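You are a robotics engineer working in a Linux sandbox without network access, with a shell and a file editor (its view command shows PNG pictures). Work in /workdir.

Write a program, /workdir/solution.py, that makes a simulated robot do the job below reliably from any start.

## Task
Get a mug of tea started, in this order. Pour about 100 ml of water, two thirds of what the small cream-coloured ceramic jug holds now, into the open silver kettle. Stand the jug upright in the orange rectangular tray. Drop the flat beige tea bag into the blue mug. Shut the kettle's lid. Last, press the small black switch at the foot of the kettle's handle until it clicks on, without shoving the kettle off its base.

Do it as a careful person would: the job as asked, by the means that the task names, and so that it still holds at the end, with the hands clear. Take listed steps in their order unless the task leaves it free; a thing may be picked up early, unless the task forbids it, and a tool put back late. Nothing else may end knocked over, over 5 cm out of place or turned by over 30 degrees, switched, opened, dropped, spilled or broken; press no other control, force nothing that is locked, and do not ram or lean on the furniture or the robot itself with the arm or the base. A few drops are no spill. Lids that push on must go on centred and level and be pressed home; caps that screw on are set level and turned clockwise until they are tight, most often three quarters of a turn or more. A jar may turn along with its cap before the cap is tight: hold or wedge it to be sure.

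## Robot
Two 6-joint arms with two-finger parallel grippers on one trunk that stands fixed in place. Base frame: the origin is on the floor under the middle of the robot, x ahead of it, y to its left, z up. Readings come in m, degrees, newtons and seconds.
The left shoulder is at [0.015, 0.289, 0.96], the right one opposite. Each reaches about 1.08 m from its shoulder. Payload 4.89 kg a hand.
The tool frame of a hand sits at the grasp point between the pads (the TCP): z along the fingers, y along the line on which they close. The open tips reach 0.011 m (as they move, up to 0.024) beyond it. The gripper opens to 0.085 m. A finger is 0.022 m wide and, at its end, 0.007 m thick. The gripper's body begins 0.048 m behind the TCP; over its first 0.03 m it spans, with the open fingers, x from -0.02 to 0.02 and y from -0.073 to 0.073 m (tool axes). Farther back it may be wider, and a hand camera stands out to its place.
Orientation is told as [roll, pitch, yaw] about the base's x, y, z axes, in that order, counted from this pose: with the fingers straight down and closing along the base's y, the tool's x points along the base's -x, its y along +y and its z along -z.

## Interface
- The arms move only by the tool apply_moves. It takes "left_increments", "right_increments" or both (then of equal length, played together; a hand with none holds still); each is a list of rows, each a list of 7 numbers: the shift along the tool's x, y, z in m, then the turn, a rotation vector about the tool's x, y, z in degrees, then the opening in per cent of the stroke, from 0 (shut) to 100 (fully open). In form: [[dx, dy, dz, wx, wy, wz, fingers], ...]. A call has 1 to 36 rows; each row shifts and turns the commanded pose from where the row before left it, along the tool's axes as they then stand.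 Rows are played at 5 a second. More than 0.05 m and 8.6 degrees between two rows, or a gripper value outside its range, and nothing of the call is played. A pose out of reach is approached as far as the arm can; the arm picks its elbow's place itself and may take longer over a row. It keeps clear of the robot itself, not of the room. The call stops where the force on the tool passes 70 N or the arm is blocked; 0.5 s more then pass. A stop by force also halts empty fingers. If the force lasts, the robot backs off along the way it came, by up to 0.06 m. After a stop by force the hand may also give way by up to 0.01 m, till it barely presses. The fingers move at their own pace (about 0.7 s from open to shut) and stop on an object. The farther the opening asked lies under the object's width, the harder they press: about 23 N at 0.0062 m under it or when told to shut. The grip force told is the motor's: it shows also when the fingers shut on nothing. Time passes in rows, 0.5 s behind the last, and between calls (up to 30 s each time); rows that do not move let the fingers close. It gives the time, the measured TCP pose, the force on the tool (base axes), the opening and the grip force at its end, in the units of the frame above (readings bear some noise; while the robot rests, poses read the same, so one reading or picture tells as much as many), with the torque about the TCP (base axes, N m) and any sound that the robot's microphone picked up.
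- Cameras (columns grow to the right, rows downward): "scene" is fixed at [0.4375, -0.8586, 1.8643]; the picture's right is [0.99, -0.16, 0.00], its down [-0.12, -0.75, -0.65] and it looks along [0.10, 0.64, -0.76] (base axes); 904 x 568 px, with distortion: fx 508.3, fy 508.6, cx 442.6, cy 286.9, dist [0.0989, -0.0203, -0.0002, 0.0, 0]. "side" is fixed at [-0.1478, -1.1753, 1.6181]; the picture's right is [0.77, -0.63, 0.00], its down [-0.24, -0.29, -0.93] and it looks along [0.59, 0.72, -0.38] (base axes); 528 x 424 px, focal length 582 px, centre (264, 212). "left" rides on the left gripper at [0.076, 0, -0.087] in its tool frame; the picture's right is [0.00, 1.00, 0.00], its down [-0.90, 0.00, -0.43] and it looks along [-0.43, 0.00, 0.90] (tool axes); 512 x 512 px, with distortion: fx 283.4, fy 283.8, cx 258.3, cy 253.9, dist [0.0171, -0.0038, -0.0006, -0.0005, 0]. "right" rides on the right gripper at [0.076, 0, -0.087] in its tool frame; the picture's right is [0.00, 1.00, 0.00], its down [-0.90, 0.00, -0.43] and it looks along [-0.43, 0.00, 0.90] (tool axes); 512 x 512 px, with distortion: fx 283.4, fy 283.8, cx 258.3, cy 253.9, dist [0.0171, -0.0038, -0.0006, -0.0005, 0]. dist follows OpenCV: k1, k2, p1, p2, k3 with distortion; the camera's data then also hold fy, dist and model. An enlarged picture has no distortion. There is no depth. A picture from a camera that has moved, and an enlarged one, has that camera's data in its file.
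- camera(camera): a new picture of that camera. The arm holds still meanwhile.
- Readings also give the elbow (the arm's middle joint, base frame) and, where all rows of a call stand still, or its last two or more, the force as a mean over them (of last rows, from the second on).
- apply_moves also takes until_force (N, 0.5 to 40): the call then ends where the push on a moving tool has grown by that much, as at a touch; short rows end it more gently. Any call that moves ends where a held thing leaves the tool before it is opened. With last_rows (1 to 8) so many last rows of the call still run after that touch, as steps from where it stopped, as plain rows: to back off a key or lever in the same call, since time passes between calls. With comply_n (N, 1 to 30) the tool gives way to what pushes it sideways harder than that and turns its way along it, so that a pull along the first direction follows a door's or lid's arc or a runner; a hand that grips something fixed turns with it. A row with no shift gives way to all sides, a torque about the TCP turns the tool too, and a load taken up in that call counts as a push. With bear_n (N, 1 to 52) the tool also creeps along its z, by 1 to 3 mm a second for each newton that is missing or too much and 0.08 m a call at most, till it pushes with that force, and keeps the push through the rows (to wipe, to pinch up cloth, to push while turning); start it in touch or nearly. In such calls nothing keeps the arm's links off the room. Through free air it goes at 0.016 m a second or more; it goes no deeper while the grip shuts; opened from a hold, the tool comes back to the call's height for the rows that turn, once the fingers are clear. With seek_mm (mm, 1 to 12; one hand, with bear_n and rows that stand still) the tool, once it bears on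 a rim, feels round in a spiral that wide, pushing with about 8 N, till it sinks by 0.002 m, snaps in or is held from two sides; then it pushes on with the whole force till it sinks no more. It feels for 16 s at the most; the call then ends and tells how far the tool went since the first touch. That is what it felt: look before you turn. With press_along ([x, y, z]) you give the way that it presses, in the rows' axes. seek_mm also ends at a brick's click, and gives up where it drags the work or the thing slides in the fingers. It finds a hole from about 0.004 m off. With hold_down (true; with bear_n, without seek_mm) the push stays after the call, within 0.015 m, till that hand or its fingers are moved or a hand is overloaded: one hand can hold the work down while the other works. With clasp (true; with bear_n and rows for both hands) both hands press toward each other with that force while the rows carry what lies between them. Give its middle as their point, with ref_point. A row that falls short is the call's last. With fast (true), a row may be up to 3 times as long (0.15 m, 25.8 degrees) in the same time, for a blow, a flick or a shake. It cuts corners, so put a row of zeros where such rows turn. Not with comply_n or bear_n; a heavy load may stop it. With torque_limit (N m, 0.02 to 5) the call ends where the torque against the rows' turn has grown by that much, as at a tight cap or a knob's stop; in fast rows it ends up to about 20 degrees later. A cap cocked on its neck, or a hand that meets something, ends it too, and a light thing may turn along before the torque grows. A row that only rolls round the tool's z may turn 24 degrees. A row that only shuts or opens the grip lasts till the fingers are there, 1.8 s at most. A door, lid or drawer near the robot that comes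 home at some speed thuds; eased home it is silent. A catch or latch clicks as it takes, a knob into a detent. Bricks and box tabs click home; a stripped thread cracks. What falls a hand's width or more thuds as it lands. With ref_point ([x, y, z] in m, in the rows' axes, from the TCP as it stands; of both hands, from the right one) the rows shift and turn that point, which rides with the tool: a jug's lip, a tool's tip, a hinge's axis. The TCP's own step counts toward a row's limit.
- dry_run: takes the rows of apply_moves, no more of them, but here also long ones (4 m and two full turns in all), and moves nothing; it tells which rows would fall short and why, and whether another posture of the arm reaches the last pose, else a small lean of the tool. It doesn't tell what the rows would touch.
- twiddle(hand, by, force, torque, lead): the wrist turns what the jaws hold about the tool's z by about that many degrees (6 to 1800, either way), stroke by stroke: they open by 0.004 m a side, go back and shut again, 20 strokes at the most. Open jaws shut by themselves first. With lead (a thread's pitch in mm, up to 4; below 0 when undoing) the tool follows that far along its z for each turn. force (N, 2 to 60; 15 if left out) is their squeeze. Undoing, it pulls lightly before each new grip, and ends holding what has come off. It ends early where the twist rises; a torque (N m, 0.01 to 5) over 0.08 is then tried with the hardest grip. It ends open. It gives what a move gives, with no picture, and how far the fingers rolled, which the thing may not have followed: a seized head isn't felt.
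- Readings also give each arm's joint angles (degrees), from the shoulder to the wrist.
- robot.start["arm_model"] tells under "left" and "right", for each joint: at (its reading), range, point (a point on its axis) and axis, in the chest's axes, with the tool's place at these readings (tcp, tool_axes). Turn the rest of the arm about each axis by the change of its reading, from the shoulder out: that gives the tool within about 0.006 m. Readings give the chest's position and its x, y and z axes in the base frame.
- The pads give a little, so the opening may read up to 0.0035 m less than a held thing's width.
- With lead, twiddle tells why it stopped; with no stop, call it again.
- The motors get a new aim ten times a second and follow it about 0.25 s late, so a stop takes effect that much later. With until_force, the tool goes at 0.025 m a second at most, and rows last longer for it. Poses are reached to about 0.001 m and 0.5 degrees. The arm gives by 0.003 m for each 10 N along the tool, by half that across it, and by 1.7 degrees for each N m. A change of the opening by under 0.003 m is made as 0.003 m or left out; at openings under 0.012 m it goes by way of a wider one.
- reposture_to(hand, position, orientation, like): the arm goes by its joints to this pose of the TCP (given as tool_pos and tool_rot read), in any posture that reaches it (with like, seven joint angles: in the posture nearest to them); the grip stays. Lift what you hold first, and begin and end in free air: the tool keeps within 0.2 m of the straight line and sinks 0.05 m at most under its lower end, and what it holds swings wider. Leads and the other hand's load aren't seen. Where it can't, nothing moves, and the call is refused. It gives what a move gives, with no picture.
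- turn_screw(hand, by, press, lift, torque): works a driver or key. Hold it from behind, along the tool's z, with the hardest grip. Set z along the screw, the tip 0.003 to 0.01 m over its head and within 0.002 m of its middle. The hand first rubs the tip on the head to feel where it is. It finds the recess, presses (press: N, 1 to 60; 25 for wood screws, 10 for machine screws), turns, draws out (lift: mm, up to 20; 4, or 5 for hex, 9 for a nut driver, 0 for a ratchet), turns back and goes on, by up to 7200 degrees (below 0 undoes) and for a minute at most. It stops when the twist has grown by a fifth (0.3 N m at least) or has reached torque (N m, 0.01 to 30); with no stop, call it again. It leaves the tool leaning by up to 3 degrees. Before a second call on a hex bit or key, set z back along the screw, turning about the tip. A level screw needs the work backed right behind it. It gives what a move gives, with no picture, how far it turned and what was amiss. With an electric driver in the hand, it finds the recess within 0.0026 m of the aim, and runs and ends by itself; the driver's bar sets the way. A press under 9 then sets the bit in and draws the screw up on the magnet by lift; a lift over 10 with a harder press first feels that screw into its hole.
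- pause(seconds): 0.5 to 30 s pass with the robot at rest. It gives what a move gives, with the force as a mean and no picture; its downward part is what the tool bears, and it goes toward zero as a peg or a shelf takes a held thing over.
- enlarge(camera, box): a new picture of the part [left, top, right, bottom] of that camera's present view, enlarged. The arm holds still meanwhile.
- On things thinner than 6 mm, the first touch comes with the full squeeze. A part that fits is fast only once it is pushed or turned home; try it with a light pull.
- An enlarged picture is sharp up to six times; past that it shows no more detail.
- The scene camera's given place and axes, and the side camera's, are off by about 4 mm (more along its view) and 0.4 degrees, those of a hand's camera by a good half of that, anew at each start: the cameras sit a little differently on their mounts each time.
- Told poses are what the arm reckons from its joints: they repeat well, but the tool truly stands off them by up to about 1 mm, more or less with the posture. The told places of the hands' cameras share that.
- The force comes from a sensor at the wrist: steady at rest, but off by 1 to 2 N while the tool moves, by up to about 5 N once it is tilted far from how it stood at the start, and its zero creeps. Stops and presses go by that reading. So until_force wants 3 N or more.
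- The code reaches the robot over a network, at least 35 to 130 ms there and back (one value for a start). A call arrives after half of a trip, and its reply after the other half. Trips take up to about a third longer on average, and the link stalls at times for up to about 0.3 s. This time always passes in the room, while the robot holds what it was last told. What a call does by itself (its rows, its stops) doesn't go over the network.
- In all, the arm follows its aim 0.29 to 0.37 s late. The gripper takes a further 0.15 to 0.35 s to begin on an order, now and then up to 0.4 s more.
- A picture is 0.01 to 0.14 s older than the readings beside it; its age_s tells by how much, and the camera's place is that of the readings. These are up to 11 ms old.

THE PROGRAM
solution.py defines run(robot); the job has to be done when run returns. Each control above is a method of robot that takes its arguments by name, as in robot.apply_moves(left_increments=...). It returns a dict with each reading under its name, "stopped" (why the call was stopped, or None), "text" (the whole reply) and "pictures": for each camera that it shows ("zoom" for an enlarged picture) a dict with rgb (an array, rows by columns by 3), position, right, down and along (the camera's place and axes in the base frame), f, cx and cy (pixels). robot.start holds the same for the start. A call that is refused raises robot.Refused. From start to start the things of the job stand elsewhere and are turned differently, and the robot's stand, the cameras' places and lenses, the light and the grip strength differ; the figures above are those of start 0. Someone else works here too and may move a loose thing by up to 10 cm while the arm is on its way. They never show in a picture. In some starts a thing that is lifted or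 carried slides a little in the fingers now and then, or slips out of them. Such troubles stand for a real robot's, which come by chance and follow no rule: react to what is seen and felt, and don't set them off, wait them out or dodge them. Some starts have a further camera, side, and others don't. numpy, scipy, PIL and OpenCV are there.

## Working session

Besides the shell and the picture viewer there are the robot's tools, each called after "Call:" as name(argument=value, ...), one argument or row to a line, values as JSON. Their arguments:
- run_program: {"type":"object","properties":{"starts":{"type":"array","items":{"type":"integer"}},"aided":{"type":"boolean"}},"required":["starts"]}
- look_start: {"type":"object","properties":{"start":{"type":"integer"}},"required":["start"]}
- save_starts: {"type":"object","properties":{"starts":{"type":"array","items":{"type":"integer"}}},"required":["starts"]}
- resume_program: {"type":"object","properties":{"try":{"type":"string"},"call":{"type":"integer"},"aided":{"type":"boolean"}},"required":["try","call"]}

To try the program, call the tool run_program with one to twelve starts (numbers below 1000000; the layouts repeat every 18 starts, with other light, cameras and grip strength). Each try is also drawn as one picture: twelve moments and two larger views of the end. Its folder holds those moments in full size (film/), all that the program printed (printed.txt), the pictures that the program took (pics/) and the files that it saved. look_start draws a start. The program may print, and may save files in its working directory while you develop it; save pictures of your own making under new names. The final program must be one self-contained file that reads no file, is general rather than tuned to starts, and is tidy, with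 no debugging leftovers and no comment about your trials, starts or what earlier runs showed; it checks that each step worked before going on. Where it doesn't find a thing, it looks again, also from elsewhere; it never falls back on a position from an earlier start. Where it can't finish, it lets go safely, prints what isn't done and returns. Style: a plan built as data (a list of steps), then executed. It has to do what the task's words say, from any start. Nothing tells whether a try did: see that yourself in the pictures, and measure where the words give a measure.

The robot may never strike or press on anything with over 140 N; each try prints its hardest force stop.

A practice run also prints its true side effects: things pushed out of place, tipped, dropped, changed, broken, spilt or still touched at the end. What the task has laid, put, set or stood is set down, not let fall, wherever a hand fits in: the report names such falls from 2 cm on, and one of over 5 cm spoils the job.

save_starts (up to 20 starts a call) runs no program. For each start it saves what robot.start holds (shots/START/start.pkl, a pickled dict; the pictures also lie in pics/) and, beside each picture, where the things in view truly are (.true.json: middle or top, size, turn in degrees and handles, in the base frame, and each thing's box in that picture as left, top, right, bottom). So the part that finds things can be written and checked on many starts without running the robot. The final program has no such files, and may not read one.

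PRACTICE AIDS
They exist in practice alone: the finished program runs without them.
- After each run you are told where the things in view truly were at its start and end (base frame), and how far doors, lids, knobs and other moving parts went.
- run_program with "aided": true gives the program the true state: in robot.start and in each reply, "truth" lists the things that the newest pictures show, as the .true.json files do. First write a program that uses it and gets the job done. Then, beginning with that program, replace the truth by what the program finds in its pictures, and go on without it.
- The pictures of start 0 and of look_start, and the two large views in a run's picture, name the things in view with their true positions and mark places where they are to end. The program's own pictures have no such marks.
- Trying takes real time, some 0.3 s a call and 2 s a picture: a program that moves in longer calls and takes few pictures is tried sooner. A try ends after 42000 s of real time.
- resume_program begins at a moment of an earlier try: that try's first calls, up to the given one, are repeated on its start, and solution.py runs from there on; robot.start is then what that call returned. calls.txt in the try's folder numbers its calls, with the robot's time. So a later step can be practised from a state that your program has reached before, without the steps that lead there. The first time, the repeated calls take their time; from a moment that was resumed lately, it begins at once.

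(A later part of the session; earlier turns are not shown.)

```bash
cd /workdir; mkdir -p dev view; cat > dev/truth.py <<'E'
import json,glob,pickle,sys
def truth(s):
    T={}
    for f in sorted(glob.glob(f'/workdir/shots/{s}/pics/000_*.true.json')):
        for t in json.load(open(f))['things']:
            T.setdefault(t['name'],t)
    return T
def start(s):
    return pickle.load(open(f'/workdir/shots/{s}/start.pkl','rb'))
if __name__=='__main__':
  for s in range(18):
    T=truth(s); S=start(s)
    print('==',s,[k for k in S['pictures']], S['left_tool_pos'],S['right_tool_pos'],S['chest position'], S['pictures']['scene']['position'])
    for n,t in T.items():
        print('   ',n,{k:v for k,v in t.items() if k not in('name','box','tilt','moves','corners')})
E
python3 dev/truth.py
python3 - <<'E'
from PIL import Image
for k in range(3):
    im=Image.new('RGB',(904*2,568*3))
    for i in range(6):
        a=Image.open(f'/workdir/shots/{k*6+i}/pics/000_scene.png'); im.paste(a,((i%2)*904,(i//2)*568))
    im.save(f'/workdir/view/scenes{k}.png')
E
```

```text
== 0 ['scene', 'right', 'left', 'side'] [0.3432, 0.1815, 1.331] [0.3644, -0.1318, 1.3307] [-0.0001, -0.0001, 0.96] [ 0.4375 -0.8586  1.8643]
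    milk jug {'centre': [0.526, -0.176, 0.971], 'size': [0.071, 0.096, 0.101], 'yaw': -4.0, 'foot_top_z': [0.92, 1.021]}
    kettle {'centre': [0.831, 0.099, 1.031], 'size': [0.219, 0.16, 0.19], 'yaw': -78.0, 'foot_top_z': [0.936, 1.126], 'handles': [[0.85, 0.009, 1.04]]}
    parts tray {'centre': [0.614, -0.518, 0.94], 'size': [0.14, 0.2, 0.04], 'yaw': 68.0, 'foot_top_z': [0.92, 0.96]}
    tea bag {'centre': [0.55, -0.02, 0.924], 'top_z': 0.927}
    mug {'centre': [0.583, 0.374, 0.966], 'size': [0.117, 0.078, 0.092], 'yaw': -72.0, 'foot_top_z': [0.92, 1.012], 'handles': [[0.598, 0.325, 0.972]]}
    kettle lid {'centre': [0.836, 0.081, 1.177], 'handles': [[0.839, 0.06, 1.195]], 'axis': [0.98, 0.21, 0.0], 'pivot': [0.837, 0.073, 1.125], 'now': 82.0, 'shut_open': [0.0, 82.0]}
    kettle switch {'centre': [0.89, 0.038, 0.958], 'handles': [[0.893, 0.034, 0.962]], 'axis': [0.81, 0.59, 0.0], 'pivot': [0.868, 0.069, 0.958], 'now': -0.0, 'shut_open': [0.0, 14.0]}
== 1 ['scene', 'right', 'left', 'side'] [0.3451, 0.1771, 1.3308] [0.3747, -0.0982, 1.3312] [-0.0001, 0.0001, 0.96] [ 0.4398 -0.6585  1.7517]
    milk jug {'centre': [0.653, -0.06, 0.971], 'size': [0.071, 0.096, 0.101], 'yaw': -90.0, 'foot_top_z': [0.92, 1.021]}
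    kettle {'centre': [0.881, 0.199, 1.031], 'size': [0.219, 0.16, 0.19], 'yaw': -78.0, 'foot_top_z': [0.936, 1.126], 'handles': [[0.9, 0.108, 1.04]]}
    parts tray {'centre': [0.64, -0.28, 0.94], 'size': [0.14, 0.2, 0.04], 'yaw': 0.0, 'foot_top_z': [0.92, 0.96]}
    tea bag {'centre': [0.6, 0.08, 0.924], 'top_z': 0.927}
    mug {'centre': [0.63, 0.401, 0.966], 'size': [0.117, 0.078, 0.092], 'yaw': -90.0, 'foot_top_z': [0.92, 1.012], 'handles': [[0.63, 0.35, 0.972]]}
    kettle lid {'centre': [0.886, 0.18, 1.177], 'handles': [[0.889, 0.16, 1.195]], 'axis': [0.98, 0.21, 0.0], 'pivot': [0.887, 0.173, 1.125], 'now': 82.0, 'shut_open': [0.0, 82.0]}
    kettle switch {'centre': [0.94, 0.138, 0.958], 'handles': [[0.943, 0.134, 0.962]], 'axis': [0.81, 0.59, 0.0], 'pivot': [0.918, 0.169, 0.958], 'now': -0.0, 'shut_open': [0.0, 14.0]}
== 2 ['scene', 'right', 'left', 'side'] [0.3412, 0.1847, 1.3307] [0.3781, -0.0884, 1.3679] [0.0, -0.0001, 0.96] [ 0.1918 -0.7867  1.7201]
    milk jug {'centre': [0.517, -0.106, 0.971], 'size': [0.071, 0.096, 0.101], 'yaw': 125.0, 'foot_top_z': [0.92, 1.021]}
    kettle {'centre': [0.831, 0.149, 1.031], 'size': [0.219, 0.16, 0.19], 'yaw': -78.0, 'foot_top_z': [0.936, 1.126], 'handles': [[0.85, 0.058, 1.04]]}
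    parts tray {'centre': [0.551, -0.43, 0.94], 'size': [0.14, 0.2, 0.04], 'yaw': -5.0, 'foot_top_z': [0.92, 0.96]}
    tea bag {'centre': [0.55, 0.03, 0.924], 'top_z': 0.927}
    mug {'centre': [0.5, 0.508, 0.966], 'size': [0.117, 0.078, 0.092], 'yaw': -7.0, 'foot_top_z': [0.92, 1.012], 'handles': [[0.551, 0.502, 0.972]]}
    kettle lid {'centre': [0.836, 0.13, 1.177], 'handles': [[0.839, 0.11, 1.195]], 'axis': [0.98, 0.21, 0.0], 'pivot': [0.837, 0.123, 1.125], 'now': 82.0, 'shut_open': [0.0, 82.0]}
    kettle switch {'centre': [0.89, 0.088, 0.958], 'handles': [[0.893, 0.084, 0.962]], 'axis': [0.81, 0.59, 0.0], 'pivot': [0.868, 0.119, 0.958], 'now': -0.0, 'shut_open': [0.0, 14.0]}
== 3 ['scene', 'right', 'left', 'side'] [0.3334, 0.1992, 1.3524] [0.3576, -0.1508, 1.3308] [0.0002, -0.0001, 0.9599] [ 0.2307 -0.8969  1.7618]
    milk jug {'centre': [0.491, -0.245, 0.971], 'size': [0.071, 0.096, 0.101], 'yaw': -6.0, 'foot_top_z': [0.92, 1.021]}
    kettle {'centre': [0.831, 0.149, 1.031], 'size': [0.219, 0.16, 0.19], 'yaw': -78.0, 'foot_top_z': [0.936, 1.126], 'handles': [[0.85, 0.058, 1.04]]}
    parts tray {'centre': [0.667, -0.512, 0.94], 'size': [0.14, 0.2, 0.04], 'yaw': -110.0, 'foot_top_z': [0.92, 0.96]}
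    tea bag {'centre': [0.55, 0.03, 0.924], 'top_z': 0.927}
    mug {'centre': [0.567, 0.426, 0.966], 'size': [0.117, 0.078, 0.092], 'yaw': -125.0, 'foot_top_z': [0.92, 1.012], 'handles': [[0.537, 0.383, 0.972]]}
    kettle lid {'centre': [0.836, 0.13, 1.177], 'handles': [[0.839, 0.11, 1.195]], 'axis': [0.98, 0.21, 0.0], 'pivot': [0.837, 0.123, 1.125], 'now': 82.0, 'shut_open': [0.0, 82.0]}
    kettle switch {'centre': [0.89, 0.088, 0.958], 'handles': [[0.893, 0.084, 0.962]], 'axis': [0.81, 0.59, 0.0], 'pivot': [0.868, 0.119, 0.958], 'now': -0.0, 'shut_open': [0.0, 14.0]}
== 4 ['scene', 'right', 'left', 'side'] [0.3664, 0.1273, 1.3649] [0.367, -0.1266, 1.3582] [-0.0, -0.0001, 0.96] [ 0.4852 -0.6323  1.9904]
    milk jug {'centre': [0.633, -0.287, 0.971], 'size': [0.071, 0.096, 0.101], 'yaw': -107.0, 'foot_top_z': [0.92, 1.021]}
    kettle {'centre': [0.931, 0.049, 1.031], 'size': [0.219, 0.16, 0.19], 'yaw': -78.0, 'foot_top_z': [0.936, 1.126], 'handles': [[0.95, -0.042, 1.04]]}
    parts tray {'centre': [0.679, -0.467, 0.94], 'size': [0.14, 0.2, 0.04], 'yaw': 6.0, 'foot_top_z': [0.92, 0.96]}
    tea bag {'centre': [0.65, -0.07, 0.924], 'top_z': 0.927}
    mug {'centre': [0.618, 0.397, 0.966], 'size': [0.117, 0.078, 0.092], 'yaw': 9.0, 'foot_top_z': [0.92, 1.012], 'handles': [[0.669, 0.405, 0.972]]}
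    kettle lid {'centre': [0.936, 0.03, 1.177], 'handles': [[0.939, 0.01, 1.195]], 'axis': [0.98, 0.21, 0.0], 'pivot': [0.937, 0.023, 1.125], 'now': 82.0, 'shut_open': [0.0, 82.0]}
    kettle switch {'centre': [0.99, -0.012, 0.958], 'handles': [[0.993, -0.016, 0.962]], 'axis': [0.81, 0.59, 0.0], 'pivot': [0.968, 0.019, 0.958], 'now': -0.0, 'shut_open': [0.0, 14.0]}
== 5 ['scene', 'right', 'left', 'side'] [0.3331, 0.2002, 1.3307] [0.3656, -0.1303, 1.3628] [0.0001, -0.0001, 0.9598] [ 0.3789 -0.6684  1.9442]
    milk jug {'centre': [0.559, -0.185, 0.971], 'size': [0.071, 0.096, 0.101], 'yaw': 139.0, 'foot_top_z': [0.92, 1.021]}
    kettle {'centre': [0.831, 0.149, 1.031], 'size': [0.219, 0.16, 0.19], 'yaw': -78.0, 'foot_top_z': [0.936, 1.126], 'handles': [[0.85, 0.058, 1.04]]}
    parts tray {'centre': [0.606, -0.452, 0.94], 'size': [0.14, 0.2, 0.04], 'yaw': -166.0, 'foot_top_z': [0.92, 0.96]}
    tea bag {'centre': [0.55, 0.03, 0.924], 'top_z': 0.927}
    mug {'centre': [0.551, 0.351, 0.966], 'size': [0.117, 0.078, 0.092], 'yaw': -47.0, 'foot_top_z': [0.92, 1.012], 'handles': [[0.586, 0.314, 0.972]]}
    kettle lid {'centre': [0.836, 0.13, 1.177], 'handles': [[0.839, 0.11, 1.195]], 'axis': [0.98, 0.21, 0.0], 'pivot': [0.837, 0.123, 1.125], 'now': 82.0, 'shut_open': [0.0, 82.0]}
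    kettle switch {'centre': [0.89, 0.088, 0.958], 'handles': [[0.893, 0.084, 0.962]], 'axis': [0.81, 0.59, 0.0], 'pivot': [0.868, 0.119, 0.958], 'now': -0.0, 'shut_open': [0.0, 14.0]}
== 6 ['scene', 'right', 'left', 'side'] [0.3243, 0.2127, 1.3307] [0.3722, -0.1116, 1.3312] [0.0, 0.0001, 0.9599] [0.5041 0.7556 1.7018]
    milk jug {'centre': [0.52, 0.045, 0.971], 'size': [0.071, 0.096, 0.101], 'yaw': 13.0, 'foot_top_z': [0.92, 1.021]}
    kettle {'centre': [0.831, 0.249, 1.031], 'size': [0.219, 0.16, 0.19], 'yaw': -78.0, 'foot_top_z': [0.936, 1.126], 'handles': [[0.85, 0.158, 1.04]]}
    parts tray {'centre': [0.682, -0.438, 0.94], 'size': [0.14, 0.2, 0.04], 'yaw': -81.0, 'foot_top_z': [0.92, 0.96]}
    tea bag {'centre': [0.55, 0.13, 0.924], 'top_z': 0.927}
    mug {'centre': [0.523, 0.263, 0.966], 'size': [0.117, 0.078, 0.092], 'yaw': 133.0, 'foot_top_z': [0.92, 1.012], 'handles': [[0.488, 0.301, 0.972]]}
    kettle lid {'centre': [0.836, 0.23, 1.177], 'handles': [[0.84, 0.21, 1.195]], 'axis': [0.98, 0.21, 0.0], 'pivot': [0.837, 0.223, 1.125], 'now': 82.0, 'shut_open': [0.0, 82.0]}
    kettle switch {'centre': [0.89, 0.188, 0.958], 'handles': [[0.893, 0.184, 0.962]], 'axis': [0.81, 0.59, 0.0], 'pivot': [0.868, 0.219, 0.958], 'now': -0.0, 'shut_open': [0.0, 14.0]}
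== 7 ['scene', 'right', 'left', 'side'] [0.3203, 0.2202, 1.36] [0.37, -0.1174, 1.3303] [0.0001, 0.0001, 0.9601] [ 0.2974 -0.5647  1.8944]
    milk jug {'centre': [0.577, -0.073, 0.971], 'size': [0.071, 0.096, 0.101], 'yaw': -125.0, 'foot_top_z': [0.92, 1.021]}
    kettle {'centre': [0.881, 0.149, 1.031], 'size': [0.219, 0.16, 0.19], 'yaw': -78.0, 'foot_top_z': [0.936, 1.126], 'handles': [[0.9, 0.059, 1.04]]}
    parts tray {'centre': [0.613, -0.34, 0.94], 'size': [0.14, 0.2, 0.04], 'yaw': 149.0, 'foot_top_z': [0.92, 0.96]}
    tea bag {'centre': [0.6, 0.03, 0.924], 'top_z': 0.927}
    mug {'centre': [0.624, 0.436, 0.966], 'size': [0.117, 0.078, 0.092], 'yaw': -144.0, 'foot_top_z': [0.92, 1.012], 'handles': [[0.582, 0.406, 0.972]]}
    kettle lid {'centre': [0.886, 0.131, 1.177], 'handles': [[0.889, 0.11, 1.195]], 'axis': [0.98, 0.21, 0.0], 'pivot': [0.887, 0.123, 1.125], 'now': 82.0, 'shut_open': [0.0, 82.0]}
    kettle switch {'centre': [0.94, 0.088, 0.958], 'handles': [[0.943, 0.084, 0.962]], 'axis': [0.81, 0.59, 0.0], 'pivot': [0.918, 0.119, 0.958], 'now': -0.0, 'shut_open': [0.0, 14.0]}
== 8 ['scene', 'right', 'left', 'side'] [0.344, 0.1815, 1.3313] [0.3741, -0.1038, 1.331] [-0.0002, -0.0001, 0.9599] [ 0.3848 -0.8502  1.7765]
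    milk jug {'centre': [0.629, -0.083, 0.971], 'size': [0.071, 0.096, 0.101], 'yaw': 29.0, 'foot_top_z': [0.92, 1.021]}
    kettle {'centre': [0.881, 0.199, 1.031], 'size': [0.219, 0.16, 0.19], 'yaw': -78.0, 'foot_top_z': [0.936, 1.126], 'handles': [[0.9, 0.108, 1.04]]}
    parts tray {'centre': [0.627, -0.477, 0.94], 'size': [0.14, 0.2, 0.04], 'yaw': 45.0, 'foot_top_z': [0.92, 0.96]}
    tea bag {'centre': [0.6, 0.08, 0.924], 'top_z': 0.927}
    mug {'centre': [0.552, 0.238, 0.966], 'size': [0.117, 0.078, 0.092], 'yaw': 40.0, 'foot_top_z': [0.92, 1.012], 'handles': [[0.592, 0.271, 0.972]]}
    kettle lid {'centre': [0.886, 0.18, 1.177], 'handles': [[0.889, 0.16, 1.195]], 'axis': [0.98, 0.21, 0.0], 'pivot': [0.887, 0.173, 1.125], 'now': 82.0, 'shut_open': [0.0, 82.0]}
    kettle switch {'centre': [0.94, 0.138, 0.958], 'handles': [[0.943, 0.134, 0.962]], 'axis': [0.81, 0.59, 0.0], 'pivot': [0.918, 0.169, 0.958], 'now': -0.0, 'shut_open': [0.0, 14.0]}
== 9 ['scene', 'right', 'left', 'side'] [0.3727, 0.1089, 1.3309] [0.3391, -0.1889, 1.3676] [0.0001, -0.0, 0.9601] [ 0.3629 -0.8199  1.9063]
    milk jug {'centre': [0.593, -0.163, 0.971], 'size': [0.071, 0.096, 0.101], 'yaw': -17.0, 'foot_top_z': [0.92, 1.021]}
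    kettle {'centre': [0.831, 0.049, 1.031], 'size': [0.219, 0.16, 0.19], 'yaw': -78.0, 'foot_top_z': [0.936, 1.126], 'handles': [[0.85, -0.041, 1.04]]}
    parts tray {'centre': [0.559, -0.568, 0.94], 'size': [0.14, 0.2, 0.04], 'yaw': 117.0, 'foot_top_z': [0.92, 0.96]}
    tea bag {'centre': [0.55, -0.07, 0.924], 'top_z': 0.927}
    mug {'centre': [0.535, 0.27, 0.966], 'size': [0.117, 0.078, 0.092], 'yaw': -150.0, 'foot_top_z': [0.92, 1.012], 'handles': [[0.491, 0.243, 0.972]]}
    kettle lid {'centre': [0.836, 0.031, 1.177], 'handles': [[0.839, 0.01, 1.195]], 'axis': [0.98, 0.21, 0.0], 'pivot': [0.837, 0.023, 1.125], 'now': 82.0, 'shut_open': [0.0, 82.0]}
    kettle switch {'centre': [0.89, -0.012, 0.958], 'handles': [[0.893, -0.016, 0.962]], 'axis': [0.81, 0.59, 0.0], 'pivot': [0.868, 0.019, 0.958], 'now': -0.0, 'shut_open': [0.0, 14.0]}
== 10 ['scene', 'right', 'left', 'side'] [0.33, 0.2036, 1.3312] [0.3637, -0.1351, 1.3603] [-0.0001, 0.0001, 0.96] [0.3863 1.109  1.976 ]
    milk jug {'centre': [0.557, -0.149, 0.971], 'size': [0.071, 0.096, 0.101], 'yaw': 64.0, 'foot_top_z': [0.92, 1.021]}
    kettle {'centre': [0.831, 0.149, 1.031], 'size': [0.219, 0.16, 0.19], 'yaw': -78.0, 'foot_top_z': [0.936, 1.126], 'handles': [[0.85, 0.058, 1.04]]}
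    parts tray {'centre': [0.576, -0.452, 0.94], 'size': [0.14, 0.2, 0.04], 'yaw': 101.0, 'foot_top_z': [0.92, 0.96]}
    tea bag {'centre': [0.55, 0.03, 0.924], 'top_z': 0.927}
    mug {'centre': [0.587, 0.465, 0.966], 'size': [0.117, 0.078, 0.092], 'yaw': 55.0, 'foot_top_z': [0.92, 1.012], 'handles': [[0.616, 0.507, 0.972]]}
    kettle lid {'centre': [0.836, 0.13, 1.177], 'handles': [[0.839, 0.11, 1.195]], 'axis': [0.98, 0.21, 0.0], 'pivot': [0.837, 0.123, 1.125], 'now': 82.0, 'shut_open': [0.0, 82.0]}
    kettle switch {'centre': [0.89, 0.088, 0.958], 'handles': [[0.893, 0.084, 0.962]], 'axis': [0.81, 0.59, 0.0], 'pivot': [0.868, 0.119, 0.958], 'now': -0.0, 'shut_open': [0.0, 14.0]}
== 11 ['scene', 'right', 'left', 'side'] [0.3344, 0.1979, 1.33] [0.3598, -0.1443, 1.3312] [0.0001, -0.0, 0.9599] [ 0.4498 -0.7873  1.7449]
    milk jug {'centre': [0.588, -0.175, 0.971], 'size': [0.071, 0.096, 0.101], 'yaw': 17.0, 'foot_top_z': [0.92, 1.021]}
    kettle {'centre': [0.881, 0.099, 1.031], 'size': [0.219, 0.16, 0.19], 'yaw': -78.0, 'foot_top_z': [0.936, 1.126], 'handles': [[0.9, 0.008, 1.04]]}
    parts tray {'centre': [0.581, -0.377, 0.94], 'size': [0.14, 0.2, 0.04], 'yaw': 13.0, 'foot_top_z': [0.92, 0.96]}
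    tea bag {'centre': [0.6, -0.02, 0.924], 'top_z': 0.927}
    mug {'centre': [0.575, 0.435, 0.966], 'size': [0.117, 0.078, 0.092], 'yaw': -89.0, 'foot_top_z': [0.92, 1.012], 'handles': [[0.576, 0.384, 0.972]]}
    kettle lid {'centre': [0.886, 0.08, 1.177], 'handles': [[0.889, 0.06, 1.195]], 'axis': [0.98, 0.21, 0.0], 'pivot': [0.887, 0.073, 1.125], 'now': 82.0, 'shut_open': [0.0, 82.0]}
    kettle switch {'centre': [0.94, 0.038, 0.958], 'handles': [[0.943, 0.034, 0.962]], 'axis': [0.81, 0.59, 0.0], 'pivot': [0.918, 0.069, 0.958], 'now': -0.0, 'shut_open': [0.0, 14.0]}
== 12 ['scene', 'right', 'left', 'side'] [0.3407, 0.186, 1.3311] [0.3613, -0.14, 1.3308] [0.0001, 0.0001, 0.9599] [ 0.3107 -1.0157  1.8983]
    milk jug {'centre': [0.603, -0.11, 0.971], 'size': [0.071, 0.096, 0.101], 'yaw': -90.0, 'foot_top_z': [0.92, 1.021]}
    kettle {'centre': [0.831, 0.149, 1.031], 'size': [0.219, 0.16, 0.19], 'yaw': -78.0, 'foot_top_z': [0.936, 1.126], 'handles': [[0.85, 0.058, 1.04]]}
    parts tray {'centre': [0.59, -0.33, 0.94], 'size': [0.14, 0.2, 0.04], 'yaw': 0.0, 'foot_top_z': [0.92, 0.96]}
    tea bag {'centre': [0.55, 0.03, 0.924], 'top_z': 0.927}
    mug {'centre': [0.58, 0.351, 0.966], 'size': [0.117, 0.078, 0.092], 'yaw': -90.0, 'foot_top_z': [0.92, 1.012], 'handles': [[0.58, 0.3, 0.972]]}
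    kettle lid {'centre': [0.836, 0.13, 1.177], 'handles': [[0.839, 0.11, 1.195]], 'axis': [0.98, 0.21, 0.0], 'pivot': [0.837, 0.123, 1.125], 'now': 82.0, 'shut_open': [0.0, 82.0]}
    kettle switch {'centre': [0.89, 0.088, 0.958], 'handles': [[0.893, 0.084, 0.962]], 'axis': [0.81, 0.59, 0.0], 'pivot': [0.868, 0.119, 0.958], 'now': -0.0, 'shut_open': [0.0, 14.0]}
== 13 ['scene', 'right', 'left', 'side'] [0.3308, 0.2031, 1.3307] [0.3769, -0.0901, 1.3307] [-0.0, 0.0, 0.9601] [ 0.4449 -0.8412  1.7026]
    milk jug {'centre': [0.65, -0.015, 0.971], 'size': [0.071, 0.096, 0.101], 'yaw': 155.0, 'foot_top_z': [0.92, 1.021]}
    kettle {'centre': [0.831, 0.099, 1.031], 'size': [0.219, 0.16, 0.19], 'yaw': -78.0, 'foot_top_z': [0.936, 1.126], 'handles': [[0.85, 0.009, 1.04]]}
    parts tray {'centre': [0.531, -0.391, 0.94], 'size': [0.14, 0.2, 0.04], 'yaw': -15.0, 'foot_top_z': [0.92, 0.96]}
    tea bag {'centre': [0.55, -0.02, 0.924], 'top_z': 0.927}
    mug {'centre': [0.632, 0.417, 0.966], 'size': [0.117, 0.078, 0.092], 'yaw': -13.0, 'foot_top_z': [0.92, 1.012], 'handles': [[0.682, 0.405, 0.972]]}
    kettle lid {'centre': [0.836, 0.081, 1.177], 'handles': [[0.839, 0.06, 1.195]], 'axis': [0.98, 0.21, 0.0], 'pivot': [0.837, 0.073, 1.125], 'now': 82.0, 'shut_open': [0.0, 82.0]}
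    kettle switch {'centre': [0.89, 0.038, 0.958], 'handles': [[0.893, 0.034, 0.962]], 'axis': [0.81, 0.59, 0.0], 'pivot': [0.868, 0.069, 0.958], 'now': -0.0, 'shut_open': [0.0, 14.0]}
== 14 ['scene', 'right', 'left', 'side'] [0.3411, 0.1854, 1.3616] [0.3758, -0.0968, 1.3306] [-0.0, -0.0, 0.96] [ 0.405  -0.6372  1.9495]
    milk jug {'centre': [0.492, -0.101, 0.971], 'size': [0.071, 0.096, 0.101], 'yaw': 3.0, 'foot_top_z': [0.92, 1.021]}
    kettle {'centre': [0.831, 0.149, 1.031], 'size': [0.219, 0.16, 0.19], 'yaw': -78.0, 'foot_top_z': [0.936, 1.126], 'handles': [[0.85, 0.059, 1.04]]}
    parts tray {'centre': [0.56, -0.439, 0.94], 'size': [0.14, 0.2, 0.04], 'yaw': 93.0, 'foot_top_z': [0.92, 0.96]}
    tea bag {'centre': [0.55, 0.03, 0.924], 'top_z': 0.927}
    mug {'centre': [0.546, 0.439, 0.966], 'size': [0.117, 0.078, 0.092], 'yaw': 19.0, 'foot_top_z': [0.92, 1.012], 'handles': [[0.594, 0.456, 0.972]]}
    kettle lid {'centre': [0.836, 0.131, 1.177], 'handles': [[0.839, 0.11, 1.195]], 'axis': [0.98, 0.21, 0.0], 'pivot': [0.837, 0.123, 1.125], 'now': 82.0, 'shut_open': [0.0, 82.0]}
    kettle switch {'centre': [0.89, 0.088, 0.958], 'handles': [[0.893, 0.084, 0.962]], 'axis': [0.81, 0.59, 0.0], 'pivot': [0.868, 0.119, 0.958], 'now': -0.0, 'shut_open': [0.0, 14.0]}
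== 15 ['scene', 'right', 'left', 'side'] [0.3253, 0.2118, 1.3524] [0.3763, -0.0967, 1.3573] [-0.0002, 0.0, 0.96] [ 0.3431 -0.7006  1.8819]
    milk jug {'centre': [0.636, -0.087, 0.971], 'size': [0.071, 0.096, 0.101], 'yaw': 165.0, 'foot_top_z': [0.92, 1.021]}
    kettle {'centre': [0.831, 0.199, 1.031], 'size': [0.219, 0.16, 0.19], 'yaw': -78.0, 'foot_top_z': [0.936, 1.126], 'handles': [[0.85, 0.108, 1.04]]}
    parts tray {'centre': [0.508, -0.41, 0.94], 'size': [0.14, 0.2, 0.04], 'yaw': -6.0, 'foot_top_z': [0.92, 0.96]}
    tea bag {'centre': [0.55, 0.08, 0.924], 'top_z': 0.927}
    mug {'centre': [0.574, 0.531, 0.966], 'size': [0.117, 0.078, 0.092], 'yaw': 25.0, 'foot_top_z': [0.92, 1.012], 'handles': [[0.621, 0.552, 0.972]]}
    kettle lid {'centre': [0.836, 0.18, 1.177], 'handles': [[0.839, 0.16, 1.195]], 'axis': [0.98, 0.21, 0.0], 'pivot': [0.837, 0.173, 1.125], 'now': 82.0, 'shut_open': [0.0, 82.0]}
    kettle switch {'centre': [0.89, 0.138, 0.958], 'handles': [[0.893, 0.134, 0.962]], 'axis': [0.81, 0.59, 0.0], 'pivot': [0.868, 0.169, 0.958], 'now': -0.0, 'shut_open': [0.0, 14.0]}
== 16 ['scene', 'right', 'left', 'side'] [0.3283, 0.2068, 1.3306] [0.3589, -0.148, 1.3616] [-0.0001, -0.0001, 0.9599] [-0.1755 -0.9511  1.978 ]
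    milk jug {'centre': [0.552, -0.153, 0.971], 'size': [0.071, 0.096, 0.101], 'yaw': 120.0, 'foot_top_z': [0.92, 1.021]}
    kettle {'centre': [0.831, 0.149, 1.031], 'size': [0.219, 0.16, 0.19], 'yaw': -78.0, 'foot_top_z': [0.936, 1.126], 'handles': [[0.85, 0.058, 1.04]]}
    parts tray {'centre': [0.561, -0.531, 0.94], 'size': [0.14, 0.2, 0.04], 'yaw': 143.0, 'foot_top_z': [0.92, 0.96]}
    tea bag {'centre': [0.55, 0.03, 0.924], 'top_z': 0.927}
    mug {'centre': [0.53, 0.466, 0.966], 'size': [0.117, 0.078, 0.092], 'yaw': 75.0, 'foot_top_z': [0.92, 1.012], 'handles': [[0.543, 0.516, 0.972]]}
    kettle lid {'centre': [0.836, 0.13, 1.177], 'handles': [[0.839, 0.11, 1.195]], 'axis': [0.98, 0.21, 0.0], 'pivot': [0.837, 0.123, 1.125], 'now': 82.0, 'shut_open': [0.0, 82.0]}
    kettle switch {'centre': [0.89, 0.088, 0.958], 'handles': [[0.893, 0.084, 0.962]], 'axis': [0.81, 0.59, 0.0], 'pivot': [0.868, 0.119, 0.958], 'now': -0.0, 'shut_open': [0.0, 14.0]}
== 17 ['scene', 'right', 'left', 'side'] [0.3404, 0.1861, 1.3303] [0.366, -0.1285, 1.3587] [-0.0001, -0.0, 0.9599] [ 0.2005 -0.8088  2.2849]
    milk jug {'centre': [0.632, -0.212, 0.971], 'size': [0.071, 0.096, 0.101], 'yaw': -149.0, 'foot_top_z': [0.92, 1.021]}
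    kettle {'centre': [0.881, 0.149, 1.031], 'size': [0.219, 0.16, 0.19], 'yaw': -78.0, 'foot_top_z': [0.936, 1.126], 'handles': [[0.9, 0.058, 1.04]]}
    parts tray {'centre': [0.588, -0.53, 0.94], 'size': [0.14, 0.2, 0.04], 'yaw': 75.0, 'foot_top_z': [0.92, 0.96]}
    tea bag {'centre': [0.6, 0.03, 0.924], 'top_z': 0.927}
    mug {'centre': [0.653, 0.446, 0.966], 'size': [0.117, 0.078, 0.092], 'yaw': 149.0, 'foot_top_z': [0.92, 1.012], 'handles': [[0.609, 0.473, 0.972]]}
    kettle lid {'centre': [0.886, 0.13, 1.177], 'handles': [[0.889, 0.11, 1.195]], 'axis': [0.98, 0.21, 0.0], 'pivot': [0.887, 0.123, 1.125], 'now': 82.0, 'shut_open': [0.0, 82.0]}
    kettle switch {'centre': [0.94, 0.088, 0.958], 'handles': [[0.943, 0.084, 0.962]], 'axis': [0.81, 0.59, 0.0], 'pivot': [0.918, 0.119, 0.958], 'now': -0.0, 'shut_open': [0.0, 14.0]}
```

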